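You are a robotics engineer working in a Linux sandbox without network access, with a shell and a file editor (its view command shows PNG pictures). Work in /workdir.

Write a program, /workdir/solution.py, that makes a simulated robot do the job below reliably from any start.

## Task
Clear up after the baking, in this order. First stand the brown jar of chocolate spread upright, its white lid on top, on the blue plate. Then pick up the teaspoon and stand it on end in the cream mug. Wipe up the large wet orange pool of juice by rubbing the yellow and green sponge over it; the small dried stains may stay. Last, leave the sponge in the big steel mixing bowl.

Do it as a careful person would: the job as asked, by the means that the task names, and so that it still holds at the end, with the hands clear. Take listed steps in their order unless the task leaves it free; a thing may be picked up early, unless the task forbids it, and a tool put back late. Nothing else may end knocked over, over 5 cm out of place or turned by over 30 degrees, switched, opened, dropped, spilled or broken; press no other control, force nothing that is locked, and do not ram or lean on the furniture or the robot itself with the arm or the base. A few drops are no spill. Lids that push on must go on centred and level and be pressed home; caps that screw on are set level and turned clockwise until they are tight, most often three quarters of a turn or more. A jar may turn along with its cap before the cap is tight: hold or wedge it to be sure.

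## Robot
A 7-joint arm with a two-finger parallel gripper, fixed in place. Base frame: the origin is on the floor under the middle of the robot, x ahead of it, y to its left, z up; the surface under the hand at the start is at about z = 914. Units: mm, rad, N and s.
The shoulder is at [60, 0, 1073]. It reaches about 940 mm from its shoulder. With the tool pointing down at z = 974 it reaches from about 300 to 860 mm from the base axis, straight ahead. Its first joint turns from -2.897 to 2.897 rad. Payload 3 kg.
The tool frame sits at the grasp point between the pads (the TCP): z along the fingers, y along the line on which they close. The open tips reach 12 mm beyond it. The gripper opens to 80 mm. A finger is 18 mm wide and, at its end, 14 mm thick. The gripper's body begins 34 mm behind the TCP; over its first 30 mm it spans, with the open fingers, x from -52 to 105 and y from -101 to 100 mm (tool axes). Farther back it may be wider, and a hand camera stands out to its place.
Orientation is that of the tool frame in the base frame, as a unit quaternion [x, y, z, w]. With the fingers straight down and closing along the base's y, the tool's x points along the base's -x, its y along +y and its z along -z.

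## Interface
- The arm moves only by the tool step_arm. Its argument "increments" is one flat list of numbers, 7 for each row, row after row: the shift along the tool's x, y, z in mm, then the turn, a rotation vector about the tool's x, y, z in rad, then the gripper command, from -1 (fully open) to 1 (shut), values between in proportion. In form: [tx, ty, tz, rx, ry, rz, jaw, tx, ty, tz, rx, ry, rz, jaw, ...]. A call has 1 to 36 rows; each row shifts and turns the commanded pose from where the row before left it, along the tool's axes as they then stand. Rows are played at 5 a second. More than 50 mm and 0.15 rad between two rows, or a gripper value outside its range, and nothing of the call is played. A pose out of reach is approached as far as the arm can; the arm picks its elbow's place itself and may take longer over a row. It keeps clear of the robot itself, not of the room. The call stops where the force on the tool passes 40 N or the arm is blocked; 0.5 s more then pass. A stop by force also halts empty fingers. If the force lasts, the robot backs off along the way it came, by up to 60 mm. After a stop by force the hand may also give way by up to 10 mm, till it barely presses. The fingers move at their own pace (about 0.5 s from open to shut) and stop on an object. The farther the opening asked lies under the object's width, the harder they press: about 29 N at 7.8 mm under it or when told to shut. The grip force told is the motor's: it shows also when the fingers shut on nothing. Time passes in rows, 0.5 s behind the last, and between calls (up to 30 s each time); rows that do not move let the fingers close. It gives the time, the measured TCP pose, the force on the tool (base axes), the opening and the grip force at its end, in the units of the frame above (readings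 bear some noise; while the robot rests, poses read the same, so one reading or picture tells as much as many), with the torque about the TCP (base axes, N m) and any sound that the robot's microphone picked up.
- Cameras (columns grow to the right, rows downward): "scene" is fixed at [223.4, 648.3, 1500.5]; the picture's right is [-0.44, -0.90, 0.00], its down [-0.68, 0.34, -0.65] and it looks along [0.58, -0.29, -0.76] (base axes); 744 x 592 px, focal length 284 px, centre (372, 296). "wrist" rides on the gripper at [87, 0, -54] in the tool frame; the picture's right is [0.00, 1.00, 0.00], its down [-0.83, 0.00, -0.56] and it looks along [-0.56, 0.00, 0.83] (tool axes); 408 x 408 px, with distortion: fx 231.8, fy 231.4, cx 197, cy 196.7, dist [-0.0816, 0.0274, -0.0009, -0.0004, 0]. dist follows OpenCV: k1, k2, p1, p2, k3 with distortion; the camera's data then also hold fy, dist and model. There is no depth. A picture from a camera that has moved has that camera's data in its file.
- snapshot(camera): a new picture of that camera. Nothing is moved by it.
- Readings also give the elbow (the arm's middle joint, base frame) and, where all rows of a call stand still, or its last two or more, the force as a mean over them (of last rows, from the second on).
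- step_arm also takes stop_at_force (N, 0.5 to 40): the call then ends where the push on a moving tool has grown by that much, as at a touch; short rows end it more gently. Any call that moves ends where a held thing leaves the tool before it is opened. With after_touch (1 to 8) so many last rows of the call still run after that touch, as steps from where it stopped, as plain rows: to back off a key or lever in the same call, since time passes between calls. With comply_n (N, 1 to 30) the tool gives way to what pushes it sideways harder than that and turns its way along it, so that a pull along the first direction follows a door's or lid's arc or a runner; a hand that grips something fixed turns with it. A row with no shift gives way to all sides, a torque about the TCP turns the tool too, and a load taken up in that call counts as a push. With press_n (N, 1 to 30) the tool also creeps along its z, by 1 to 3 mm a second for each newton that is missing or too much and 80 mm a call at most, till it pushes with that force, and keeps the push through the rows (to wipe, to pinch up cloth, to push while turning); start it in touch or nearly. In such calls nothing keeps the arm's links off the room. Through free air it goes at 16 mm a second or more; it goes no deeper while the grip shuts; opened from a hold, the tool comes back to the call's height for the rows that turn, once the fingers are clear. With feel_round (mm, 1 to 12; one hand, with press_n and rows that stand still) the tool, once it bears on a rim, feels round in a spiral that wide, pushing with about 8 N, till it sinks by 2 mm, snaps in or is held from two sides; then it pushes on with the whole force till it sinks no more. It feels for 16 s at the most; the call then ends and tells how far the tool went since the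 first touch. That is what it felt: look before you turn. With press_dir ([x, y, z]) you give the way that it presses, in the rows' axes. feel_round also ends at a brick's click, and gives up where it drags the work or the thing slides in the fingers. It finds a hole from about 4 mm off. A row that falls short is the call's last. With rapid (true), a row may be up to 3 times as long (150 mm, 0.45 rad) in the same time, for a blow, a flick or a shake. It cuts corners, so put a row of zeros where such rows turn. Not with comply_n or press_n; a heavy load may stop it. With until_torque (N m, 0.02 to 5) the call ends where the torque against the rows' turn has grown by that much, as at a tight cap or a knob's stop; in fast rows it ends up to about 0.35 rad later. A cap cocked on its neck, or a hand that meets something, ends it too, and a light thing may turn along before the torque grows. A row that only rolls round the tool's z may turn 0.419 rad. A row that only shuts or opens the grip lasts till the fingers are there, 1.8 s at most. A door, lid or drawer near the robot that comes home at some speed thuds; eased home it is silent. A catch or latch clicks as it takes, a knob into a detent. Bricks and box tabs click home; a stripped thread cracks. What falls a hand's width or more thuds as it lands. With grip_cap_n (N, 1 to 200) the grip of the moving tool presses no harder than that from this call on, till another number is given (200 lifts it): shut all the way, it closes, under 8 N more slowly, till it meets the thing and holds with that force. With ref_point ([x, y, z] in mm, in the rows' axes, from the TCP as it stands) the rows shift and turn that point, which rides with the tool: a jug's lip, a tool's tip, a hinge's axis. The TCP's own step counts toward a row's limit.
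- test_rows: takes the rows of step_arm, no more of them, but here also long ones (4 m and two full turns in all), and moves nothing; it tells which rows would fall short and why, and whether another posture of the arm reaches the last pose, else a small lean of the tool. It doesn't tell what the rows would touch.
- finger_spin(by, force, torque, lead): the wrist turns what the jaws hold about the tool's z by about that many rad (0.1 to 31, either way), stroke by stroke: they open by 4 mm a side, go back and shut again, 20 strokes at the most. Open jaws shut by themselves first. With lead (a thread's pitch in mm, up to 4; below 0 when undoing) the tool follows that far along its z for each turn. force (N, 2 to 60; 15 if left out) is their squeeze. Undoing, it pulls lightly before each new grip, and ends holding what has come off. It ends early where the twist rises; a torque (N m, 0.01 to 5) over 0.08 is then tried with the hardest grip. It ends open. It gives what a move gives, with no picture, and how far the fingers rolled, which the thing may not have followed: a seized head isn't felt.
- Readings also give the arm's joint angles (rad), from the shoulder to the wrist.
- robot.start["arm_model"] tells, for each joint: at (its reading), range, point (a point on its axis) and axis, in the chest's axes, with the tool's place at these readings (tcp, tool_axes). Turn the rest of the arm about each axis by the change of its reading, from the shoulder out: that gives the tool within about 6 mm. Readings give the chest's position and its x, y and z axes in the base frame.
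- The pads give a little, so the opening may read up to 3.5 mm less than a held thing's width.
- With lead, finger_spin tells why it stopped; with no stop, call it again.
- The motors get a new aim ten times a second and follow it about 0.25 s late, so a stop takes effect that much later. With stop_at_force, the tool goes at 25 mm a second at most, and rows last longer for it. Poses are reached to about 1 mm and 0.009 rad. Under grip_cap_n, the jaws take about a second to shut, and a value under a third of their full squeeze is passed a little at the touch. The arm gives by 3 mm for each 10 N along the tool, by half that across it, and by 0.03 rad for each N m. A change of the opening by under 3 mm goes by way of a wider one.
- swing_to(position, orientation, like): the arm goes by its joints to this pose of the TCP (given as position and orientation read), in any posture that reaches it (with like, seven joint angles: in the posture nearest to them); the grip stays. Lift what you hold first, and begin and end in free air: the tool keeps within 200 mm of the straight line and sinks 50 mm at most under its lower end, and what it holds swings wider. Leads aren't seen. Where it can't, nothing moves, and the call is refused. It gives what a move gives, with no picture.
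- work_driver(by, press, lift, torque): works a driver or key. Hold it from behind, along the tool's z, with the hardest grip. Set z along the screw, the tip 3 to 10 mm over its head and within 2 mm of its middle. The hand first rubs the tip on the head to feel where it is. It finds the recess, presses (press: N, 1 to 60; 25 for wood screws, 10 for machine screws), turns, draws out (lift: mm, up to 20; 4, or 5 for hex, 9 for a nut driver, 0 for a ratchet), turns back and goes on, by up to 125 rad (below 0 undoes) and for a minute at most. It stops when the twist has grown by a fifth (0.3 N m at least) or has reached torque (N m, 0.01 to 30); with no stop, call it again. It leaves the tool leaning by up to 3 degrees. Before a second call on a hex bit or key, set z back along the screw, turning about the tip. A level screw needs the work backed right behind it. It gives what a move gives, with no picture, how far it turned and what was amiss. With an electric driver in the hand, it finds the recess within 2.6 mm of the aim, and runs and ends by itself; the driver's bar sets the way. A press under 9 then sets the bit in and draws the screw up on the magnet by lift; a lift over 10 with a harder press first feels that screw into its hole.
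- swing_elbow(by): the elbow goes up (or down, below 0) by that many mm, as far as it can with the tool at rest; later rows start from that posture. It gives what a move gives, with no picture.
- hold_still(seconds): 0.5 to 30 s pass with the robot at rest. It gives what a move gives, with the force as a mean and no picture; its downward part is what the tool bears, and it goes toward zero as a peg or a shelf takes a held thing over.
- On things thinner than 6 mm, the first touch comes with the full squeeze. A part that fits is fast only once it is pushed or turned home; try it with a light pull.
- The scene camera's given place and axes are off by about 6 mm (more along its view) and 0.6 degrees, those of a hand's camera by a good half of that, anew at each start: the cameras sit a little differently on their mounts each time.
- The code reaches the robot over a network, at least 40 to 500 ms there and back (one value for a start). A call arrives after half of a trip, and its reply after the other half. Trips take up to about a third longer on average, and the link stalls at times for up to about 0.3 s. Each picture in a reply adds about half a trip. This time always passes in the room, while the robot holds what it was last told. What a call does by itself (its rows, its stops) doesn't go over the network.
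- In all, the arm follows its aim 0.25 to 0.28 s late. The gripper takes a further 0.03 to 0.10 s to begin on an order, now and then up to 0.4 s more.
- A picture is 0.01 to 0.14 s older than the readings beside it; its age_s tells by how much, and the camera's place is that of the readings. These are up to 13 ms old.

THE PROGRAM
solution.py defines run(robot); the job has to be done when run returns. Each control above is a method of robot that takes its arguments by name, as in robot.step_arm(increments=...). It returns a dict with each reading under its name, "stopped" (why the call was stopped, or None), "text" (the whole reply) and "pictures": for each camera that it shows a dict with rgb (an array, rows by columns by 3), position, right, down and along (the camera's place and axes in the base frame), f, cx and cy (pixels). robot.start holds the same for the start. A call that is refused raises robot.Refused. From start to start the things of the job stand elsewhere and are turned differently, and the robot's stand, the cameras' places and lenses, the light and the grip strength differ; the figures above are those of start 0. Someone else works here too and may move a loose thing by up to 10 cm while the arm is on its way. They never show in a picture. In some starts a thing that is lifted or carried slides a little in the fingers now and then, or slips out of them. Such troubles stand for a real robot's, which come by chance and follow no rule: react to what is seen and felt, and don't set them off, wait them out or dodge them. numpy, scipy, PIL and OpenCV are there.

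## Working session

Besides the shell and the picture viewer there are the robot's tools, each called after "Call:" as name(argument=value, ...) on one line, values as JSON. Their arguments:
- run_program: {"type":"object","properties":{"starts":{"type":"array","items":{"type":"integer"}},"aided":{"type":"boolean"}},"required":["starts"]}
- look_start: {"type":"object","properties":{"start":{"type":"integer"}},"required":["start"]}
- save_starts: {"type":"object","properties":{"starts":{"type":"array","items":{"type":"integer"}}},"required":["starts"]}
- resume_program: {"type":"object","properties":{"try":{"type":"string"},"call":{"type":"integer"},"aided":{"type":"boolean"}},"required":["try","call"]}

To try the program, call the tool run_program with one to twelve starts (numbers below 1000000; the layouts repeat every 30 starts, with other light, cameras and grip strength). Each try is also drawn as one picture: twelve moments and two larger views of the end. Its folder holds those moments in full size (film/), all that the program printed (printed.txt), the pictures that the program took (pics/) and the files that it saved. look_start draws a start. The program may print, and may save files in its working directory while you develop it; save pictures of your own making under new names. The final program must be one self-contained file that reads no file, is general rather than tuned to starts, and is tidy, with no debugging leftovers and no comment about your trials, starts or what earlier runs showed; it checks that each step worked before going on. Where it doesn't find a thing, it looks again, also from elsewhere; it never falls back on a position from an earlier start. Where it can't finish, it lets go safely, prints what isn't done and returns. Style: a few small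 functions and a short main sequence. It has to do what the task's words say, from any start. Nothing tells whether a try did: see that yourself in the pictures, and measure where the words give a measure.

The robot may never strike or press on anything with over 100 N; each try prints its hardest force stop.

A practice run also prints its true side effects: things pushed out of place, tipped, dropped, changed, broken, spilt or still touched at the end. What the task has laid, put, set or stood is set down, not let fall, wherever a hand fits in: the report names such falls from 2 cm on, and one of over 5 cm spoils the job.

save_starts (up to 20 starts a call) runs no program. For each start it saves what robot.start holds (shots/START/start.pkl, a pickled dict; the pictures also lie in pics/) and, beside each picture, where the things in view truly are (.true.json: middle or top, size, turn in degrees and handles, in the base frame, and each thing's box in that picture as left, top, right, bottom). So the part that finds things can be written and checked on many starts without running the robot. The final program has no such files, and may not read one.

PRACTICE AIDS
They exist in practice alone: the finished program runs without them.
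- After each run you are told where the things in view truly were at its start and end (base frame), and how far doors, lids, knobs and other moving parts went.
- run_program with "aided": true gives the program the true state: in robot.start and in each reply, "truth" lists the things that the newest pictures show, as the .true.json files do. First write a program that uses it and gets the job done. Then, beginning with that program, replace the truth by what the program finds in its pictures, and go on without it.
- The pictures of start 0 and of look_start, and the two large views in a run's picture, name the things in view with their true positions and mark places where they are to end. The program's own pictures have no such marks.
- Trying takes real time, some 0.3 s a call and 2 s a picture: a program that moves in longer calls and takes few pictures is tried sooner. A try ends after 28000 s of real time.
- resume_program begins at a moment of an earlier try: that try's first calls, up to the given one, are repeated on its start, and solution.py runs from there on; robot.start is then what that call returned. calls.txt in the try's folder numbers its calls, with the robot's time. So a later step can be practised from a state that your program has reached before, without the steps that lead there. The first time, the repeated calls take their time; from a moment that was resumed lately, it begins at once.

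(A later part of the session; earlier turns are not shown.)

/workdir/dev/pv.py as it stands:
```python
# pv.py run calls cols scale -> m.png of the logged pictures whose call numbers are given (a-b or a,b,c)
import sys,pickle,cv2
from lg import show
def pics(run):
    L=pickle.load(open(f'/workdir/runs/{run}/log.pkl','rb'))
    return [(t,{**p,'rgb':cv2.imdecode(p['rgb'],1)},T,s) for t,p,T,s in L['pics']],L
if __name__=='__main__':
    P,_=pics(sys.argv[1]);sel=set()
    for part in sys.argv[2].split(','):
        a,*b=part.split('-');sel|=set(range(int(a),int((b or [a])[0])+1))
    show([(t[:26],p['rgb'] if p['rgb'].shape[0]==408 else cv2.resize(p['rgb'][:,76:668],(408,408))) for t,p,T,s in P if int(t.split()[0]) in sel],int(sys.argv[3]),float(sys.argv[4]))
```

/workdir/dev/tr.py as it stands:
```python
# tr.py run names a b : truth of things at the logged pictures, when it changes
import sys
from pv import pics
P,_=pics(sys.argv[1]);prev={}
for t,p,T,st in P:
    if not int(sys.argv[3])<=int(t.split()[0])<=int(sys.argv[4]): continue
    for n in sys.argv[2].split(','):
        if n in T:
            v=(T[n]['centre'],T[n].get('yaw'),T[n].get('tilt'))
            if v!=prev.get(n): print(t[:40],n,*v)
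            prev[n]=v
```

```bash
cd /workdir && cat dev/p4_job.py dev/harness.py
```

```text
# ---------------------------------------------------------------- the job

SWEEP = ((380, 325, -0.22), (520, 315, -0.18), (450, 355, 0), (520, 315, 0.18), (380, 325, 0.22))  # reach, rise, turn
SEEN_FROM_AFAR = ("jar", "bowl", "plate", "sponge")


class Kitchen:
    """The arm, its cameras and what they have shown so far."""

    def __init__(self, robot):
        self.robot, self.arm = robot, Arm(robot)
        self.mount = np.zeros(6)
        self.places, self.clutter, self.free_spots, self.pool = {}, None, [], None
        self.way_back, self.failed_grips, self.spoon_at_mug = None, [], False
        self.sides = cycle((0, 100, -100, 40, 140, -60))

    def look(self, *held):
        """A view from the hand; what is hidden by the fingers, or by boxes that they hold, is masked."""
        position, frame = self.arm.measured()
        in_front = [corners_of(box) @ frame.T + position for box in (*hand_boxes(self.arm.state["width"])[:5], *held)]
        return View(self.robot.snapshot(camera="wrist")["pictures"]["wrist"], self.mount, in_front)

    def sweep(self, outward, lean=-0.1):
        """Five views of the counter in one direction from the shoulder, and the middle of what they show."""
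        views = []
        for reach, rise, turn in SWEEP:
            self.arm.travel(pose_at(SHOULDER + reach * heading(outward + turn), COUNTER + rise, None, lean))
            views.append(self.look())
        return views, SHOULDER + (600 - 400 * lean) * heading(outward)

    def see(self, thing, views, near, half=140):
        """The thing's place if the views show it near the point, else None."""
        place, score = locate(views, thing, near, half, self.lookalikes(thing))
        if score < thing.least:
            return None
        self.places[thing.name] = place
        return place

    def lookalikes(self, thing):
        """The places of what could be mistaken for the thing."""
        return [self.places["jar"]] if thing.name == "mug" else []

    def guesses(self, thing):
        """Where the thing may be: where it was, then where the scene camera and sweeps of the hand show it."""
        tried, outward = self.lookalikes(thing), bearing(self.arm.pose)
        if thing.name in self.places:
            yield self.places[thing.name]
        directions = sorted((-0.9, -0.3, 0.3, 0.9, 1.5), key=lambda direction: abs(direction - outward))
        for direction, lean in product([np.clip(outward, -1.2, 1.55), *directions[1:]], (None, -0.1, 0.35)):
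            if lean is not None:
                views, centre = self.sweep(direction, lean)
                place, score = locate(views, thing, centre, 400, tried)
            elif thing.name in SEEN_FROM_AFAR:
                view = View(self.robot.snapshot(camera="scene")["pictures"]["scene"])
                place, score = locate([view], thing, SHOULDER + [300, 0, 0], 800, tried)
            else:
                continue
            if score > 0.85 * thing.least:
                tried.append(place)
                yield place

    def find(self, thing, aside=0.0):
        """Look down on the thing; gives its place and that view."""
        for guess in self.guesses(thing):
            for _ in range(2):
                self.arm.travel(overlook(guess, aside))
                view = self.look()
                place = self.see(thing, [view], guess, 75)
                if place is None:
                    break
                if apart(place, guess) < 50:
                    return place, view
                guess = place
        raise Trouble(f"the {thing.name} is nowhere to be seen")

    def survey(self):
        """Look over the work place, for the things and for the clutter between them."""
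        sponge = self.find(SPONGE)[0]
        views, centre = self.sweep(bearing(0.65 * sponge + 0.35 * self.places.get("bowl", sponge)))
        for thing in (SPOON, MUG, POOL):
            self.see(thing._replace(least=0.85 * thing.least), views, centre, 400)
        for thing in (MUG, POOL, BOWL):
            if thing.name not in self.places or thing is MUG:
                self.find(thing)
        points = standing_points(views, centre)
        known = sponge_gaps(sponge, points) < np.where(points[:, 2] > SPONGE.z + 4, 12, 34)
        for name, radius in (("mug", MUG_RADIUS + 24), ("bowl", BOWL_RADIUS + 24)):
            known |= apart(points.T, self.places[name]) < radius
        self.clutter, self.free_spots = points[~known], free_spots(views, centre)

    def obstacles(self, for_spoon):
        """Points on all that the hand must keep clear of, in its work with the spoon or else with the sponge."""
        places = self.places
        points = [self.clutter, wall(places["bowl"], BOWL_RADIUS + 1, BOWL_RIM, 55),
                  wall(places["plate"], PLATE_RADIUS, PLATE_RIM), wall(places["jar"], LID_RADIUS + 5, JAR.z + 2),
                  wall(places["mug"], MUG_RADIUS, MUG_RIM)]
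        if for_spoon:
            points += [wall(end, 35, SPONGE.z) for end in placed([[-17, 0, 0], [17, 0, 0]], places["sponge"])]
        else:
            points.append(wall(places["mug"], MUG_RADIUS + 18, MUG_RIM + 45, 0))
        return np.vstack(points)

    def reach_for(self, thing, place, grips):
        """Come down to just over the thing by the best grip that has not failed before, and give that grip.

        The hand looks twice on its way whether the thing still lies there.
        """
        arm = self.arm
        if not grips:
            raise Trouble(f"there is no room to grip the {thing.name}")
        grip = min(grips, key=lambda grip: sum(alike(grip.way[-1], pose) for pose in self.failed_grips))
        self.failed_grips.append(grip.way[-1])
        arm.grip(grip.opening)
        arm.travel(grip.way[0])
        seen, score = locate([self.look()], thing, place, 60)
        if score < 0.75 * thing.least or apart(seen, place) > 15 or abs(np.sin(seen[2] - place[2])) > 0.15:
            raise Trouble(f"the {thing.name} is not where it was")
        way = [shifted(pose, (seen - place) * [1, 1, 0]) for pose in grip.way]
        self.way_back = way[::-1]
        if any(arm.feel(pose, 6) for pose in way[1:-1]):
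            raise Trouble(f"the hand met something over the {thing.name}")
        if match([self.look()], thing, seen, 8, seen[2] + np.array([-0.05, 0, 0.05]), 1.5)[1] < 0.45 * thing.least:
            raise Trouble(f"the {thing.name} is no longer under the hand")
        return grip._replace(way=way)

    def lift(self):
        """Lift what has just been gripped."""
        self.failed_grips = self.failed_grips[:-1]
        self.back_out()

    def back_out(self):
        """Leave a low place by the way that led there."""
        self.arm.move(*[pose for pose in self.way_back if pose[2] > self.arm.pose[2] + 5] or [self.arm.pose], step=25)

    def let_go(self):
        """Put what the hand holds back where it was taken, and get the hand clear."""
        arm = self.arm
        if arm.holds():
            if apart(arm.pose, self.way_back[0]) > 10 or arm.pose[2] > self.way_back[-1][2]:
                arm.travel(self.way_back[-1])
            any(arm.feel(pose, 4) for pose in self.way_back[::-1] if pose[2] < arm.pose[2])
            arm.release(max(SPOON_OPENING, 4 * arm.state["width"]))
        else:
            arm.release(max(30, arm.state["width"]))
        if self.way_back and apart(arm.pose, self.way_back[0]) < 60:
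            self.back_out()


def grip_jar(kitchen):
    """Take the jar by its lid. The looks from three sides also show how the hand's camera sits."""
    arm, views = kitchen.arm, []
    arm.grip(80)
    place, view = kitchen.find(JAR)
    kitchen.see(BOWL, [view], place)
    for rise, twist in ((170, 0.0), (120, 1.5), (80, np.pi)):
        arm.move(pose_at(place, JAR.z + rise, bearing(place) + np.pi + twist))
        views.append(kitchen.look())
    lid, mount, agreed = fit_lid(views, np.r_[place[:2], JAR.z], kitchen.mount, 1.0)
    if agreed > 0.6:
        kitchen.mount = mount
        arm.move(jar_pose(lid, lid[2] + 45))
        lid, _, agreed = fit_lid([kitchen.look()], lid, mount, 0.01)
    if agreed <= 0.6:
        raise Trouble("the jar's lid did not show clearly")
    kitchen.way_back = [jar_pose(lid, z) for z in (lid[2] - JAR_GRIP, lid[2] + 30, TRAVEL_Z + 3)]
    arm.move(jar_pose(lid, lid[2] + 24))
    if arm.feel(kitchen.way_back[0], 8):
        raise Trouble("a finger met the jar's lid")
    if not 66 < arm.grip(0) < 78:
        raise Trouble("the fingers did not get the jar's lid")
    kitchen.back_out()


def carry_jar(kitchen, plate, standing):
    """Bring the jar to just over the middle of the plate, following the plate if it has been moved."""
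    arm = kitchen.arm
    for _ in range(4):
        arm.move(*arc(arm.pose, jar_pose(plate, arm.pose[2]), 30), jar_pose(plate, standing + 60), step=30)
        seen = kitchen.see(PLATE, [kitchen.look()], plate)
        if seen is not None and apart(seen, plate) < 20:
            arm.move(jar_pose(seen, standing + 25), step=20)
            seen = kitchen.see(PLATE, [kitchen.look()], plate)
            if seen is not None and apart(seen, arm.pose) < 12:
                return
        arm.move(jar_pose(arm.pose, TRAVEL_Z + 3))
        if seen is None:
            break
        plate = seen
    raise Trouble("the plate is not seen under the jar")


def stand_jar_on_plate(kitchen):
    arm, standing = kitchen.arm, PLATE_FLOOR + JAR_HEIGHT - JAR_GRIP
    plate = kitchen.find(PLATE)[0]
    grip_jar(kitchen)
    carry_jar(kitchen, plate, standing)
    spot = arm.pose
    if not arm.feel(jar_pose(spot, standing - 10), 4, 3) or not arm.holds():
        raise Trouble("the jar did not touch down on the plate")
    arm.grip(80)
    arm.move(shifted(arm.pose, 50 * UP), shifted(arm.pose, 140 * UP - 50 * heading(bearing(spot))))
    views = [kitchen.look()]
    jar, plate = (kitchen.see(thing, views, spot) for thing in (JAR, PLATE))
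    if jar is None or plate is None or apart(jar, plate) > 25:
        raise Trouble("the jar is not seen in the middle of the plate")


def held_spoon(arm, views, tip, axis):
    """The spoon's tip and axis in the tool's axes, as the views show them."""
    sides = (0,) if arm.state["width"] > 4.2 else (1, -1)
    tip, axis, score = max((fit_held_spoon(views, *arm.measured(), tip, axis, side) for side in sides),
                           key=lambda fit: fit[2])
    if score < 0.38:
        raise Trouble("the spoon does not lie well in the fingers")
    return tip, axis


def grip_spoon(kitchen):
    """Pick the spoon up; gives the grip, and whether it can stand the spoon in the mug."""
    arm = kitchen.arm
    spoon, view = kitchen.find(SPOON)
    del kitchen.places["spoon"]
    kitchen.spoon_at_mug = False
    kitchen.see(SPONGE, [view], kitchen.places["sponge"])
    mug, points = kitchen.places["mug"], kitchen.obstacles(True)
    direct = grips_to_stand(spoon, mug, points)
    grip = kitchen.reach_for(SPOON, spoon, direct or grips_to_shift(spoon, mug, points))
    if not arm.touch_down(grip.way[-1]):
        raise Trouble("the fingertips did not touch down beside the spoon")
    for opening in np.arange(grip.opening - 10, 10, -10):
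        arm.grip(opening)
    if not 1 < arm.grip(0) < 11:
        arm.release(grip.opening)
        raise Trouble("the fingers did not get the spoon's handle")
    kitchen.lift()
    return grip, bool(direct)


def shift_spoon(kitchen, grip):
    """Lay the spoon down where there is room for a better grip."""
    arm = kitchen.arm
    way = way_to_lay_spoon(grip, kitchen.free_spots, kitchen.places["mug"], kitchen.obstacles(True))
    arm.travel(way[0])
    kitchen.way_back = way[::-1]
    kitchen.places["spoon"] = way[-1][:3] + axes(way[-1]) @ (grip.tip - grip.axis * SPOON_LENGTH / 2)
    if any(arm.feel(pose, 6) for pose in way[1:-1]):
        raise Trouble("the hand met something on its way down with the spoon")
    arm.touch_down(way[-1])
    arm.release(SPOON_OPENING)
    kitchen.back_out()


def lower_spoon(kitchen, tip, axis):
    """Lower the spoon's tip to the floor of the mug; False if the mug or the spoon was not where expected."""
    arm = kitchen.arm
    mug, view = kitchen.find(MUG, 100)
    tip, axis = held_spoon(arm, [view], tip, axis)
    kitchen.spoon_at_mug = True
    for _ in range(3):
        merit, (over, pose) = spoon_stands(mug, tip, axis, kitchen.obstacles(True))[0]
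        if merit < -8:
            raise Trouble("there is no room to stand the spoon in the mug")
        arm.move(shifted(over, 30 * UP - 30 * heading(bearing(mug))))
        views = [kitchen.look()]
        arm.move(over)
        planned, (tip, axis) = tip, held_spoon(arm, views + [kitchen.look()], tip, axis)
        if np.linalg.norm(tip - planned) < 8:
            break
    if not arm.feel((over + pose) / 2, 2.5):
        seen = match([kitchen.look()], MUG._replace(depth=0), mug, 12, [0.0], 1.5)[1] > 0.55 * MUG.least
        if seen and arm.feel(shifted(pose, -20 * UP), 2.5, 3) and arm.holds() and arm.pose[2] < pose[2] + 18:
            return True
    arm.move(over, step=20)
    return False


def spoon_in_mug(kitchen):
    """Whether the spoon was last had at the mug, and two looks from different sides show its handle there."""
    if not kitchen.spoon_at_mug:
        return False
    views = [kitchen.find(MUG, next(kitchen.sides))[1] for _ in range(2)]
    return handle_score(views, kitchen.places["mug"]) > 0.3


def stand_spoon_in_mug(kitchen):
    arm = kitchen.arm
    if kitchen.clutter is None:
        kitchen.survey()
    elif spoon_in_mug(kitchen):
        return
    grip, direct = grip_spoon(kitchen)
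    if not direct:
        shift_spoon(kitchen, grip)
        grip, direct = grip_spoon(kitchen)
    if not direct or not any(lower_spoon(kitchen, grip.tip, grip.axis) for _ in range(3)):
        raise Trouble("the spoon did not go into the mug")
    arm.grip(30)
    arm.move(shifted(arm.pose, -70 * axes(arm.pose)[:, 2]), step=15)
    arm.move(shifted(arm.pose, 60 * UP))
    if not spoon_in_mug(kitchen):
        raise Trouble("the spoon's handle is not seen over the mug")


def rub(arm, lanes, z, points):
    """Come down on the first point of the lanes, to a touch at about this height, and press along them."""
    start = pose_at(lanes[0], z + 70, roomiest_yaw(lanes, z, points))
    arm.travel(start)
    if arm.feel(shifted(start, -55 * UP), 5) or not arm.feel(shifted(start, -88 * UP), 4, 3):
        raise Trouble("the touch did not come at the sponge's height")
    corners = [np.r_[lane[:2], arm.pose[2:]] for lane in lanes]
    rubbed = arm.follow([pose for a, b in zip(corners, corners[1:]) for pose in line(a, b, 15)], press_n=6)
    arm.move(shifted(arm.pose, 60 * UP), step=20)
    if not rubbed:
        raise Trouble("the rubbing was broken off")


def hold_sponge(kitchen):
    """Pick the sponge up; from a tight place the fingertips first draw it out by its back."""
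    arm = kitchen.arm
    if arm.holds():
        return
    for _ in range(3):
        sponge, points = kitchen.find(SPONGE)[0], kitchen.obstacles(False)
        grips = sponge_grips(sponge, points)
        if grips and grips[0].room >= ENOUGH_ROOM:
            break
        arm.grip(16)
        kitchen.places["sponge"] = sponge + sponge_shift(sponge, kitchen.places["pool"], points)
        rub(arm, np.linspace(sponge, kitchen.places["sponge"], 4), SPONGE.z + 10, points)
    grip = kitchen.reach_for(SPONGE, sponge, grips)
    arm.feel(grip.way[-1], 5)
    arm.grip(0, grip_cap_n=11)
    kitchen.lift()
    if not arm.holds():
        raise Trouble("the fingers did not get the sponge")


def wipe_pool(kitchen):
    arm = kitchen.arm
    if kitchen.pool is None:
        place, view = kitchen.find(POOL)
        spots = wet_spots(view, place)
        if len(spots) < 500:
            raise Trouble("the pool's outline did not show clearly")
        kitchen.pool = spots
    hold_sponge(kitchen)
    for crosswise in (False, True):
        rub(arm, wiping_lanes(kitchen.pool, crosswise), COUNTER + 20, kitchen.obstacles(False))
    centre = kitchen.pool.mean(axis=0)
    arm.travel(overlook(centre + 50 * heading(bearing(centre))))
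    grid = patch(centre, 100, COUNTER, 2.0)
    around = cKDTree(kitchen.pool).query(grid)[0] < 15
    if 4 * np.sum(around & (from_above([kitchen.look(1.35 * SPONGE_BOX)], orange, grid)[0] > 0.5)) > 60:
        raise Trouble("some juice is left")


def leave_sponge_in_bowl(kitchen):
    arm = kitchen.arm
    hold_sponge(kitchen)
    bowl = kitchen.find(BOWL)[0]
    arm.move(pose_at(bowl, BOWL_RIM + 110))
    if match([kitchen.look()], BOWL, bowl, 12, [0.0], 2.0)[1] < 0.8 * BOWL.least:
        raise Trouble("the bowl is not where it was")
    arm.move(pose_at(bowl, BOWL_RIM + 20))
    if not arm.feel(pose_at(bowl, BOWL_FLOOR + 12), 4, 4) or arm.pose[2] > BOWL_FLOOR + 45:
        arm.move(pose_at(bowl, BOWL_RIM + 60))
        raise Trouble("the sponge did not touch down on the bowl's floor")
    arm.grip(80)
    arm.move(pose_at(bowl, BOWL_RIM + 20), overlook(bowl), step=25)
    if kitchen.see(SPONGE._replace(z=BOWL_FLOOR + SPONGE_HEIGHT, least=0.35), [kitchen.look()], bowl, 60) is None:
        raise Trouble("the sponge is not seen in the bowl")


def persist(kitchen, step, tries=10):
    """Try the step till it works; after each failed try the hand lets go and gets clear."""
    for _ in range(tries):
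        try:
            step(kitchen)
            return True
        except (Trouble, kitchen.robot.Refused) as trouble:
            print(f"{step.__name__}: {trouble}")
        with suppress(Trouble, kitchen.robot.Refused):
            kitchen.let_go()
    return False


def run(robot):
    kitchen = Kitchen(robot)
    steps = [stand_jar_on_plate, stand_spoon_in_mug, wipe_pool, leave_sponge_in_bowl]
    while steps and persist(kitchen, steps[0]):
        steps.pop(0)
    print("Not done: " + ", ".join(step.__name__.replace("_", " ") for step in steps) if steps else "All done.")


# ---- development harness (not part of the final program)
import pickle,sys,traceback
np.set_printoptions(suppress=True,precision=2)
_job=run;_F=None
def note(*a): print('   #',*a,file=_F,flush=True)
def _who(n):
    fr=sys._getframe(n);who=[]
    while fr and len(who)<6 and fr.f_code.co_name not in('persist','run','<module>'):
        if fr.f_code.co_name not in('call','follow','<genexpr>','wrapped'): who.append(fr.f_code.co_name)
        fr=fr.f_back
    return who
class Spy:
    def __init__(s,robot): s.r=robot;s.start=robot.start;s.Refused=robot.Refused;s.n=0;s.T={};s.pics=[];s.state=robot.start;s.upd(robot.start)
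    def upd(s,r):
        for x in r.get('truth',[]):
            if x['name']=='side plate' and 'side plate' in s.T and apart(x['centre'],s.T['side plate']['centre'])>150: continue
            s.T[x['name']]=x
    def __getattr__(s,name):
        def call(**k):
            s.n+=1;who=_who(1)
            try: r=getattr(s.r,name)(**k)
            except Exception as e: print(s.n,name,'REFUSED',e,'@',*who,file=_F,flush=True);raise
            s.upd(r)
            if 'position' in r:
                s.state={a:b for a,b in r.items() if a not in('truth','pictures')}
                extra=[l[:110] for l in r['text'].split('\n') if l.split(':')[0] not in('time','position','orientation','ft_force','mean force','wrist_torque','width','grasp_force','joint angles','elbow','chest position','chest axes',"joints allow a turn about the tool's z of")]
                extra=[l for l in extra if not l.startswith('stops so far')];extra=['TOUCH' if 'as much as was asked' in l else l for l in extra]
                print(s.n,name[:5],r['time'],[round(x) for x in r['position']],'F',r['ft_force'],'w',r['width'],r['grasp_force'],'q',[round(x,1) for x in r['joint angles']],*extra,'@',*who,file=_F,flush=True)
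            else:
                print(s.n,name,k.get('camera',''),r['text'][:90] if name=='test_rows' else '','@',*who,file=_F,flush=True)
                for c,p in r['pictures'].items(): s.pics.append((f'{s.n} '+' '.join(who),p,dict(s.T),s.state))
            return r
        return call
def _wrap(name,show):
    f=globals()[name]
    def wrapped(*a,**k):
        r=f(*a,**k);t=show(a,r)
        if t: note(name,t)
        return r
    globals()[name]=wrapped
def _err(n,p):
    t=_K[-1].robot.T.get({'jar':'lid','bowl':'steel mixing bowl','plate':'side plate','spoon':'teaspoon'}.get(n,n))
    if not t: return ''
    c=np.array(t['centre'])
    if n=='mug': d=(np.array(t['handles'][0])-c)*[1,1,0];c=c-19*d/np.linalg.norm(d)
    return f'err {apart(c,p):.0f}'
_wrap('locate',lambda a,r:f'{a[1].name} n={len(a[0])} {r[0]} score {r[1]:.2f} {_err(a[1].name,r[0])}')
_wrap('match',lambda a,r:None if 'locate' in _who(3)[:1] else f'{a[1].name} off {r[0][:2]-a[2][:2]} score {r[1]:.2f}')
_wrap('fit_lid',lambda a,r:f'{r[0]} {r[1][:3]} agreed {r[2]:.2f}')
_wrap('fit_held_spoon',lambda a,r:f'side {a[5]} tip {r[0]} was {a[3]} true {_tip(a[1],a[2])} score {r[2]:.2f}')
def _tip(p,R):
    t=_K[-1].robot.T.get('teaspoon')
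    if t: c=np.array(t['centre']);d=c-t['handles'][0];return R.T@(c+70*d/np.linalg.norm(d)-p)
_wrap('handle_score',lambda a,r:f'score {r:.2f}')
_wrap('grips_to_stand',lambda a,r:None if 'way_to_lay_spoon' in _who(3)[:1] else f'{len(r)} {(r[0].way[-1],int(r[0].room),r[0].opening) if r else ""}')
_wrap('grips_to_shift',lambda a,r:f'{len(r)} {(r[0].way[-1],int(r[0].room),r[0].opening) if r else ""}')
_wrap('sponge_grips',lambda a,r:None if 'merit' in _who(3)[:1] else f'{len(r)} {(r[0].way[-1],int(r[0].room)) if r else ""}')
_wrap('spoon_stands',lambda a,r:None if 'grips_to_stand' in _who(3)[:1] else f'merit {r[0][0]:.1f} {r[0][1][1]}')
_wrap('way_to_lay_spoon',lambda a,r:f'{r[-1]}')
_wrap('sponge_shift',lambda a,r:f'{r}')
_wrap('wet_spots',lambda a,r:f'area {4*len(r)}')
_K=[]
_init=Kitchen.__init__
def _kinit(s,r): _init(s,r);_K.append(s)
Kitchen.__init__=_kinit
_tinit=Trouble.__init__
def _ti(s,*a): _tinit(s,*a);note('TROUBLE',*a)
Trouble.__init__=_ti
def run(robot):
    global _F
    _F=open('spy.txt','w');robot=Spy(robot)
    try: _job(robot)
    except Exception: print(traceback.format_exc()[-700:])
    finally:
        k=_K[-1];print('t',robot.state['time'],'calls',robot.n)
        pickle.dump(dict(pics=[(t,{**p,'rgb':cv2.imencode('.png',p['rgb'])[1]},T,s) for t,p,T,s in robot.pics],mount=k.mount,places=k.places,clutter=k.clutter,pool=k.pool),open('log.pkl','wb'))
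```

```bash
cd /workdir && ls runs | tail -30 && ls runs/023_start288 runs/023_start288/film
```

```text
015_start134
015_start135
015_start136
015_start138
015_start139
015_start140
016_start141
016_start142
016_start143
016_start144
016_start145
016_start146
016_start147
016_start148
016_start149
016_start150
016_start151
016_start152
023_start149
023_start222
023_start225
023_start226
023_start235
023_start255
023_start262
023_start270
023_start275
023_start283
023_start288
023_start35
runs/023_start288:
calls.txt
film
film.png
log.pkl
pics
printed.txt
solution.py
spy.txt

runs/023_start288/film:
00_0s.png
01_21s.png
02_38s.png
03_62s.png
04_89s.png
05_116s.png
06_138s.png
07_177s.png
08_221s.png
09_277s.png
10_326s.png
11_383s.png
```

View /workdir/runs/023_start288/film.png

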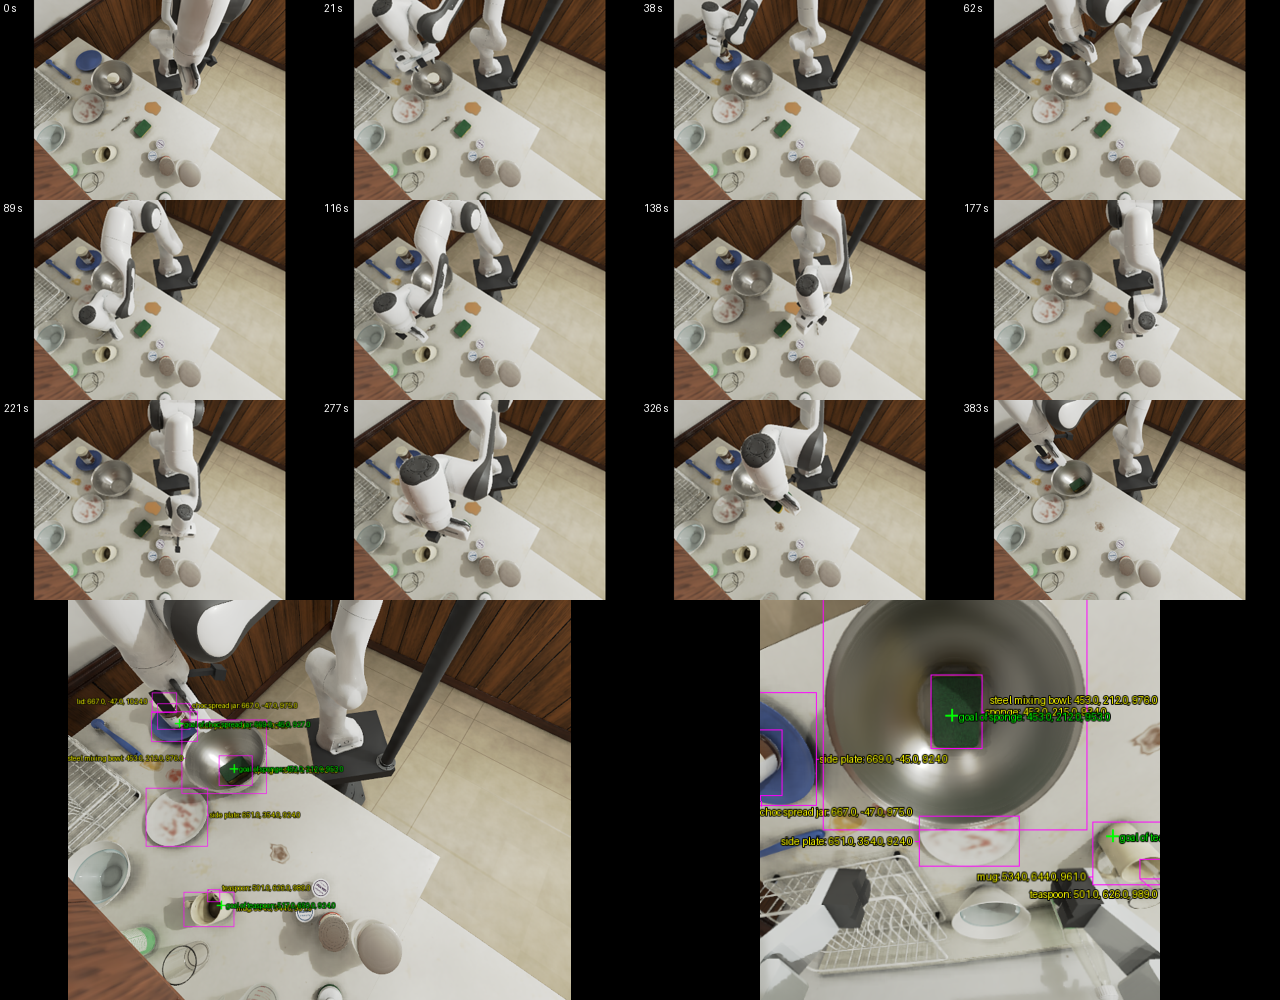

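View /workdir/runs/023_start262/film.png

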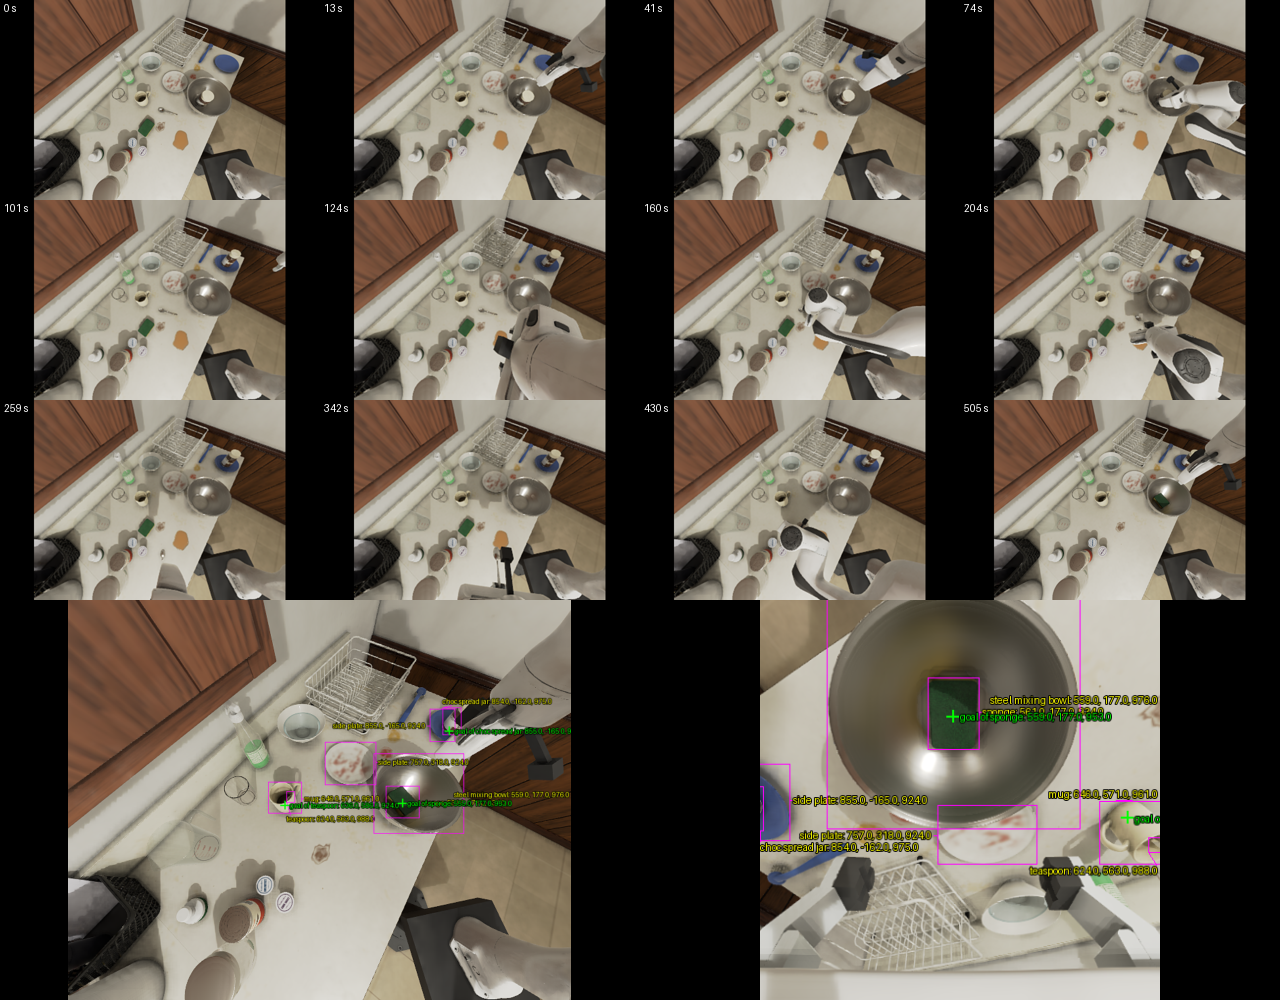

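Call:
run_program(starts=[320,321,322,323,324,325,326,327,328,329,330,331], aided=true)

```text
start 320: the program ran to its end; ended at 349 s after 195 calls; force stops 0; side effects: none; picture: runs/024_start320/film.png
truly, at the start (base frame, mm): choc spread jar middle [346.0, 318.0, 973.0], turned -45.0 degrees; side plate middle [572.0, 80.0, 924.0], turned 24.0 degrees; teaspoon middle [247.0, 622.0, 921.0], turned 99.0 degrees; mug middle [564.0, 721.0, 961.0], turned -73.0 degrees; sponge middle [78.0, 658.0, 930.0]; steel mixing bowl middle [346.0, 318.0, 976.0], turned -45.0 degrees; lid middle [346.0, 318.0, 1021.0], turned -45.0 degrees; side plate middle [544.0, 460.0, 924.0], turned -45.0 degrees
truly, at the end (base frame, mm): choc spread jar middle [573.0, 79.0, 975.0], turned -86.0 degrees; side plate middle [572.0, 80.0, 924.0], turned 24.0 degrees; teaspoon middle [574.0, 758.0, 986.0], turned -123.0 degrees; mug middle [564.0, 721.0, 961.0], turned -73.0 degrees; sponge middle [347.0, 319.0, 934.0]; steel mixing bowl middle [346.0, 318.0, 976.0], turned -45.0 degrees; side plate middle [544.0, 460.0, 924.0], turned -45.0 degrees
truly, parts that move: coffee drawer slides from 0 (shut) to 380 (open) mm: 0 at the start, 0 to 0 on the way, 0 at the end; utensil drawer slides from 0 (shut) to 380 (open) mm: 0 at the start, 0 to 0 on the way, 0 at the end; degreaser trigger turns from 0 (shut) to 22 (open) degrees: -0 at the start, -0 to -0 on the way, -0 at the end
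stand_jar_on_plate: the arm stopped on its way (stopped in row 6: the held thing left the tool; the commanded pose is now the measured one)
stand_spoon_in_mug: the arm stopped on its way (stopped in row 1: the held thing left the tool; the commanded pose is now the measured one)
All done.
t 349.0 calls 195

start 321: the program ran to its end; ended at 265 s after 134 calls; force stops 0; side effects: none; picture: runs/024_start321/film.png
truly, at the start (base frame, mm): choc spread jar middle [452.0, 142.0, 973.0], turned -45.0 degrees; side plate middle [662.0, -148.0, 924.0], turned -119.0 degrees; teaspoon middle [363.0, 402.0, 921.0], turned 29.0 degrees; mug middle [545.0, 500.0, 961.0], turned 54.0 degrees; sponge middle [384.0, 590.0, 930.0]; steel mixing bowl middle [452.0, 142.0, 976.0], turned -45.0 degrees
truly, at the end (base frame, mm): choc spread jar middle [661.0, -149.0, 975.0], turned -79.0 degrees; side plate middle [662.0, -148.0, 924.0], turned -119.0 degrees; teaspoon middle [555.0, 498.0, 986.0], turned -149.0 degrees; mug middle [545.0, 500.0, 961.0], turned 54.0 degrees; sponge middle [456.0, 141.0, 934.0]; steel mixing bowl middle [452.0, 142.0, 976.0], turned -45.0 degrees; side plate middle [650.0, 283.0, 924.0], turned -45.0 degrees; lid middle [661.0, -149.0, 1024.0], turned -79.0 degrees
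truly, parts that move: utensil drawer slides from 0 (shut) to 380 (open) mm: 0 at the start, 0 to 0 on the way, 0 at the end; coffee drawer slides from 0 (shut) to 380 (open) mm: 0 at the start, 0 to 0 on the way, 0 at the end; degreaser trigger turns from 0 (shut) to 22 (open) degrees: -0 at the start, -0 to -0 on the way, -0 at the end
All done.
t 264.2 calls 134

start 322: the program ran to its end; ended at 265 s after 152 calls; force stops 0; side effects: none; picture: runs/024_start322/film.png
truly, at the start (base frame, mm): choc spread jar middle [559.0, 177.0, 973.0], turned -45.0 degrees; side plate middle [855.0, -164.0, 924.0], turned -116.0 degrees; teaspoon middle [525.0, 425.0, 921.0], turned 65.0 degrees; mug middle [645.0, 572.0, 961.0], turned -56.0 degrees; sponge middle [448.0, 581.0, 930.0]; steel mixing bowl middle [559.0, 177.0, 976.0], turned -45.0 degrees; lid middle [559.0, 177.0, 1021.0], turned -45.0 degrees
truly, at the end (base frame, mm): choc spread jar middle [855.0, -165.0, 975.0], turned -76.0 degrees; side plate middle [855.0, -164.0, 924.0], turned -116.0 degrees; teaspoon middle [656.0, 598.0, 986.0], turned -141.0 degrees; mug middle [645.0, 572.0, 961.0], turned -56.0 degrees; sponge middle [561.0, 176.0, 934.0]; steel mixing bowl middle [559.0, 177.0, 976.0], turned -45.0 degrees; side plate middle [756.0, 318.0, 924.0], turned -45.0 degrees
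truly, parts that move: utensil drawer slides from 0 (shut) to 380 (open) mm: 0 at the start, 0 to 0 on the way, 0 at the end; degreaser trigger turns from 0 (shut) to 22 (open) degrees: -0 at the start, -0 to -0 on the way, -0 at the end
All done.
t 265.2 calls 152

start 323: the program ran to its end; ended at 357 s after 208 calls; force stops 0; side effects: none; picture: runs/024_start323/film.png
truly, at the start (base frame, mm): choc spread jar middle [320.0, 470.0, 973.0], turned 0.0 degrees; side plate middle [690.0, 403.0, 924.0], turned 99.0 degrees; teaspoon middle [72.0, 744.0, 921.0], turned -113.0 degrees; mug middle [158.0, 880.0, 961.0], turned 167.0 degrees; sponge middle [19.0, 587.0, 930.0]; steel mixing bowl middle [320.0, 470.0, 976.0], turned 0.0 degrees; lid middle [320.0, 470.0, 1021.0], turned 0.0 degrees
truly, at the end (base frame, mm): choc spread jar middle [691.0, 402.0, 975.0], turned -28.0 degrees; side plate middle [690.0, 403.0, 924.0], turned 99.0 degrees; teaspoon middle [200.0, 873.0, 987.0], turned -172.0 degrees; mug middle [158.0, 880.0, 961.0], turned 167.0 degrees; sponge middle [322.0, 471.0, 934.0]; steel mixing bowl middle [320.0, 470.0, 976.0], turned 0.0 degrees; side plate middle [360.0, 710.0, 924.0], turned 0.0 degrees; lid middle [691.0, 402.0, 1024.0], turned -28.0 degrees
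truly, parts that move: degreaser trigger turns from 0 (shut) to 22 (open) degrees: -0 at the start, -0 to -0 on the way, -0 at the end
stand_spoon_in_mug: the arm stopped on its way (stopped in row 7: the held thing left the tool; the commanded pose is now the measured one)
stand_spoon_in_mug: the arm stopped on its way (stopped in row 7: the held thing left the tool; the commanded pose is now the measured one)
All done.
t 357.2 calls 208

start 324: the program ran to its end; ended at 337 s after 167 calls; force stops 0; side effects: none; picture: runs/024_start324/film.png
truly, at the start (base frame, mm): choc spread jar middle [470.0, -220.0, 973.0], turned -90.0 degrees; side plate middle [463.0, -597.0, 924.0], turned 67.0 degrees; teaspoon middle [641.0, 18.0, 921.0], turned 153.0 degrees; mug middle [820.0, -10.0, 961.0], turned 114.0 degrees; sponge middle [508.0, 210.0, 930.0]; steel mixing bowl middle [470.0, -220.0, 976.0], turned -90.0 degrees
truly, at the end (base frame, mm): choc spread jar middle [463.0, -597.0, 975.0], turned -118.0 degrees; side plate middle [463.0, -597.0, 924.0], turned 67.0 degrees; teaspoon middle [847.0, -39.0, 986.0], turned 142.0 degrees; mug middle [820.0, -10.0, 961.0], turned 114.0 degrees; sponge middle [473.0, -222.0, 934.0]; steel mixing bowl middle [470.0, -220.0, 976.0], turned -90.0 degrees; side plate middle [710.0, -260.0, 924.0], turned -90.0 degrees; lid middle [463.0, -597.0, 1024.0], turned -118.0 degrees
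truly, parts that move: coffee drawer slides from 0 (shut) to 380 (open) mm: 0 at the start, 0 to 0 on the way, 0 at the end; degreaser trigger turns from 0 (shut) to 22 (open) degrees: -0 at the start, -0 to -0 on the way, -0 at the end; utensil drawer slides from 0 (shut) to 380 (open) mm: 0 at the start, 0 to 0 on the way, 0 at the end
All done.
t 336.1 calls 167

start 325: the program ran to its end; ended at 538 s after 256 calls; force stops 1, the hardest at 40 N; side effects: none; picture: runs/024_start325/film.png
truly, at the start (base frame, mm): choc spread jar middle [470.0, -270.0, 973.0], turned -90.0 degrees; side plate middle [440.0, -736.0, 924.0], turned 65.0 degrees; teaspoon middle [619.0, -91.0, 921.0], turned -162.0 degrees; mug middle [870.0, -127.0, 961.0], turned -82.0 degrees; sponge middle [627.0, 50.0, 930.0]; steel mixing bowl middle [470.0, -270.0, 976.0], turned -90.0 degrees; lid middle [470.0, -270.0, 1021.0], turned -90.0 degrees
truly, at the end (base frame, mm): choc spread jar middle [438.0, -736.0, 975.0], turned -119.0 degrees; side plate middle [440.0, -736.0, 924.0], turned 65.0 degrees; teaspoon middle [891.0, -110.0, 986.0], turned 177.0 degrees; mug middle [870.0, -127.0, 961.0], turned -82.0 degrees; sponge middle [473.0, -271.0, 934.0]; steel mixing bowl middle [470.0, -270.0, 976.0], turned -90.0 degrees; side plate middle [710.0, -310.0, 924.0], turned -90.0 degrees
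truly, parts that move: coffee drawer slides from 0 (shut) to 380 (open) mm: 0 at the start, 0 to 0 on the way, 0 at the end; utensil drawer slides from 0 (shut) to 380 (open) mm: 0 at the start, 0 to 0 on the way, 0 at the end; degreaser trigger turns from 0 (shut) to 22 (open) degrees: -0 at the start, -0 to -0 on the way, -0 at the end
stand_spoon_in_mug: the spoon is no longer under the hand
stand_spoon_in_mug: there is no room to stand the spoon in the mug
All done.
t 536.6 calls 256

start 326: the program ran to its end; ended at 271 s after 144 calls; force stops 0; side effects: none; picture: runs/024_start326/film.png
truly, at the start (base frame, mm): choc spread jar middle [523.0, 141.0, 973.0], turned -45.0 degrees; side plate middle [682.0, -117.0, 924.0], turned -139.0 degrees; teaspoon middle [562.0, 402.0, 921.0], turned 61.0 degrees; mug middle [543.0, 555.0, 961.0], turned 9.0 degrees; sponge middle [363.0, 489.0, 930.0]; steel mixing bowl middle [523.0, 141.0, 976.0], turned -45.0 degrees; lid middle [523.0, 141.0, 1021.0], turned -45.0 degrees
truly, at the end (base frame, mm): choc spread jar middle [685.0, -116.0, 975.0], turned -72.0 degrees; side plate middle [682.0, -117.0, 924.0], turned -139.0 degrees; teaspoon middle [543.0, 565.0, 985.0], turned -133.0 degrees; mug middle [543.0, 555.0, 961.0], turned 9.0 degrees; sponge middle [524.0, 143.0, 934.0]; steel mixing bowl middle [523.0, 141.0, 976.0], turned -45.0 degrees; lid middle [685.0, -116.0, 1024.0], turned -72.0 degrees; side plate middle [721.0, 283.0, 924.0], turned -45.0 degrees
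truly, parts that move: coffee drawer slides from 0 (shut) to 380 (open) mm: 0 at the start, 0 to 0 on the way, 0 at the end; degreaser trigger turns from 0 (shut) to 22 (open) degrees: -0 at the start, -0 to -0 on the way, -0 at the end
All done.
t 270.1 calls 144

start 327: the program ran to its end; ended at 234 s after 118 calls; force stops 0; side effects: none; picture: runs/024_start327/film.png
truly, at the start (base frame, mm): choc spread jar middle [488.0, 177.0, 973.0], turned -45.0 degrees; side plate middle [702.0, -66.0, 924.0], turned -69.0 degrees; teaspoon middle [557.0, 479.0, 921.0], turned 125.0 degrees; mug middle [616.0, 561.0, 961.0], turned 157.0 degrees; sponge middle [386.0, 505.0, 930.0]; steel mixing bowl middle [488.0, 177.0, 976.0], turned -45.0 degrees; lid middle [488.0, 177.0, 1021.0], turned -45.0 degrees; side plate middle [686.0, 318.0, 924.0], turned -45.0 degrees
truly, at the end (base frame, mm): choc spread jar middle [703.0, -67.0, 975.0], turned -74.0 degrees; side plate middle [702.0, -66.0, 924.0], turned -69.0 degrees; teaspoon middle [652.0, 567.0, 986.0], turned -150.0 degrees; mug middle [616.0, 561.0, 961.0], turned 157.0 degrees; sponge middle [480.0, 175.0, 935.0]; steel mixing bowl middle [488.0, 177.0, 976.0], turned -45.0 degrees; lid middle [703.0, -67.0, 1024.0], turned -74.0 degrees; side plate middle [686.0, 318.0, 924.0], turned -45.0 degrees
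truly, parts that move: coffee drawer slides from 0 (shut) to 380 (open) mm: 0 at the start, 0 to 0 on the way, 0 at the end; degreaser trigger turns from 0 (shut) to 22 (open) degrees: -0 at the start, -0 to -0 on the way, -0 at the end
All done.
t 233.8 calls 118

start 328: the program ran to its end; ended at 359 s after 170 calls; force stops 1, the hardest at 40 N; side effects: none; picture: runs/024_start328/film.png
truly, at the start (base frame, mm): choc spread jar middle [417.0, 177.0, 973.0], turned -45.0 degrees; side plate middle [616.0, -53.0, 924.0], turned -79.0 degrees; teaspoon middle [535.0, 476.0, 921.0], turned 44.0 degrees; mug middle [448.0, 568.0, 961.0], turned -8.0 degrees; sponge middle [314.0, 624.0, 930.0]; steel mixing bowl middle [417.0, 177.0, 976.0], turned -45.0 degrees; lid middle [417.0, 177.0, 1021.0], turned -45.0 degrees
truly, at the end (base frame, mm): choc spread jar middle [617.0, -54.0, 975.0], turned -77.0 degrees; side plate middle [616.0, -53.0, 924.0], turned -79.0 degrees; teaspoon middle [447.0, 589.0, 987.0], turned -130.0 degrees; mug middle [448.0, 568.0, 961.0], turned -8.0 degrees; sponge middle [417.0, 175.0, 934.0]; steel mixing bowl middle [417.0, 177.0, 976.0], turned -45.0 degrees; lid middle [617.0, -54.0, 1024.0], turned -77.0 degrees; side plate middle [615.0, 318.0, 924.0], turned -45.0 degrees
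truly, parts that move: degreaser trigger turns from 0 (shut) to 22 (open) degrees: -0 at the start, -0 to -0 on the way, -0 at the end
All done.
t 358.4 calls 170

start 329: the program ran to its end; ended at 343 s after 197 calls; force stops 0; side effects: none; picture: runs/024_start329/film.png
truly, at the start (base frame, mm): choc spread jar middle [453.0, 141.0, 973.0], turned -45.0 degrees; side plate middle [723.0, -180.0, 924.0], turned 153.0 degrees; teaspoon middle [304.0, 495.0, 921.0], turned -152.0 degrees; mug middle [523.0, 530.0, 961.0], turned -120.0 degrees; sponge middle [148.0, 512.0, 930.0]; steel mixing bowl middle [453.0, 141.0, 976.0], turned -45.0 degrees; lid middle [453.0, 141.0, 1021.0], turned -45.0 degrees
truly, at the end (base frame, mm): choc spread jar middle [722.0, -180.0, 975.0], turned -80.0 degrees; side plate middle [723.0, -180.0, 924.0], turned 153.0 degrees; teaspoon middle [551.0, 560.0, 986.0], turned -130.0 degrees; mug middle [523.0, 530.0, 961.0], turned -119.0 degrees; sponge middle [452.0, 141.0, 934.0]; steel mixing bowl middle [453.0, 141.0, 976.0], turned -45.0 degrees; side plate middle [651.0, 283.0, 924.0], turned -45.0 degrees
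truly, parts that move: coffee drawer slides from 0 (shut) to 380 (open) mm: 0 at the start, 0 to 0 on the way, 0 at the end; utensil drawer slides from 0 (shut) to 380 (open) mm: 0 at the start, 0 to 0 on the way, 0 at the end; degreaser trigger turns from 0 (shut) to 22 (open) degrees: -0 at the start, -0 to -0 on the way, -0 at the end
stand_spoon_in_mug: the hand met something over the spoon
All done.
t 342.3 calls 197

start 330: the program ran to its end; ended at 292 s after 147 calls; force stops 0; side effects: none; picture: runs/024_start330/film.png
truly, at the start (base frame, mm): choc spread jar middle [453.0, 212.0, 973.0], turned -45.0 degrees; side plate middle [741.0, -85.0, 924.0], turned -62.0 degrees; teaspoon middle [363.0, 464.0, 921.0], turned -177.0 degrees; mug middle [548.0, 595.0, 961.0], turned -66.0 degrees; sponge middle [395.0, 676.0, 930.0]; steel mixing bowl middle [453.0, 212.0, 976.0], turned -45.0 degrees; lid middle [453.0, 212.0, 1021.0], turned -45.0 degrees
truly, at the end (base frame, mm): choc spread jar middle [742.0, -87.0, 975.0], turned -81.0 degrees; side plate middle [741.0, -85.0, 924.0], turned -62.0 degrees; teaspoon middle [559.0, 623.0, 985.0], turned -146.0 degrees; mug middle [548.0, 595.0, 961.0], turned -66.0 degrees; sponge middle [456.0, 212.0, 934.0]; steel mixing bowl middle [453.0, 212.0, 976.0], turned -45.0 degrees; side plate middle [651.0, 354.0, 924.0], turned -45.0 degrees
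truly, parts that move: coffee drawer slides from 0 (shut) to 380 (open) mm: 0 at the start, 0 to 0 on the way, 0 at the end; degreaser trigger turns from 0 (shut) to 22 (open) degrees: -0 at the start, -0 to -0 on the way, -0 at the end
stand_spoon_in_mug: the arm stopped on its way (stopped in row 21: the held thing left the tool; the commanded pose is now the measured one)
All done.
t 291.6 calls 147

start 331: the program ran to its end; ended at 331 s after 169 calls; force stops 0; side effects: none; picture: runs/024_start331/film.png
truly, at the start (base frame, mm): choc spread jar middle [488.0, 177.0, 973.0], turned -45.0 degrees; side plate middle [718.0, -66.0, 924.0], turned -52.0 degrees; teaspoon middle [422.0, 390.0, 921.0], turned -163.0 degrees; mug middle [549.0, 543.0, 961.0], turned 111.0 degrees; sponge middle [378.0, 566.0, 930.0]; steel mixing bowl middle [488.0, 177.0, 976.0], turned -45.0 degrees; lid middle [488.0, 177.0, 1021.0], turned -45.0 degrees
truly, at the end (base frame, mm): choc spread jar middle [717.0, -65.0, 975.0], turned -73.0 degrees; side plate middle [718.0, -66.0, 924.0], turned -52.0 degrees; teaspoon middle [571.0, 540.0, 984.0], turned -132.0 degrees; mug middle [549.0, 543.0, 961.0], turned 111.0 degrees; sponge middle [485.0, 154.0, 934.0]; steel mixing bowl middle [486.0, 154.0, 976.0], turned -37.0 degrees; lid middle [717.0, -65.0, 1024.0], turned -73.0 degrees; side plate middle [686.0, 318.0, 924.0], turned -45.0 degrees
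truly, parts that move: coffee drawer slides from 0 (shut) to 380 (open) mm: 0 at the start, 0 to 0 on the way, 0 at the end; degreaser trigger turns from 0 (shut) to 22 (open) degrees: -0 at the start, -0 to -0 on the way, -0 at the end
stand_spoon_in_mug: the spoon is no longer under the hand
All done.
t 330.4 calls 169
```

```bash
cd /workdir; cat dev/spy.sh; for s in 325 328; do echo == $s; grep -n -i "force\|blocked\|TROUBLE" runs/024_start$s/spy.txt | cut -c1-330; done; echo == 329; grep -n "TROUBLE" runs/024_start329/spy.txt; echo == 331; cd dev; python3 tr.py 024_start331 "steel mixing bowl" 0 200 | cut -c1-200
```

```text
#!/bin/sh
# spy.sh run from to : compact log
sed 's/ q \[[^]]*\]//; s/ stand_[a-z_]*$//; s/ F \[[^]]*\]//; s/; the commanded pose is now the measured one//' /workdir/runs/$1/spy.txt | grep -v ' snapshot ' | awk -v a=${2:-0} -v b=${3:-9999} '{ if ($1+0>0) n=$1+0; if (n>=a && n<=b) print }' | cut -c1-170
== 325
77:   # TROUBLE the spoon is no longer under the hand
146:109 step_ 217.4 [693, -104, 929] F [0.4, -0.1, 1.3] w 7.4 21.4 q [-0.1, 0.4, 0.0, 2.1, -0.9, 0.5, -1.6] stopped in row 2: the force on the tool passed its limit at 40 N (the readings are from after the stop); the c @ grip grip_spoon stand_spoon_in_mug
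156:   # TROUBLE there is no room to stand the spoon in the mug
== 328
114:85 step_ 167.6 [97, 485, 929] F [0.6, 0.2, 0.1] w 35.9 0.1 q [1.0, -0.0, 0.4, 2.6, -1.3, 0.2, -1.5] stopped in row 5: the force on the tool passed its limit at 40 N (the readings are from after the stop); the c @ feel touch_down grip_spoon stand_spoon_in_mug
== 329
139:   # TROUBLE the hand met something over the spoon
== 331
1 guesses find stand_jar_on_plate steel mixing bowl [488.0, 177.0, 976.0] -45.0 0
97 look find grip_spoon stand_spoon_in_m steel mixing bowl [486.0, 154.0, 976.0] -37.0 0
```

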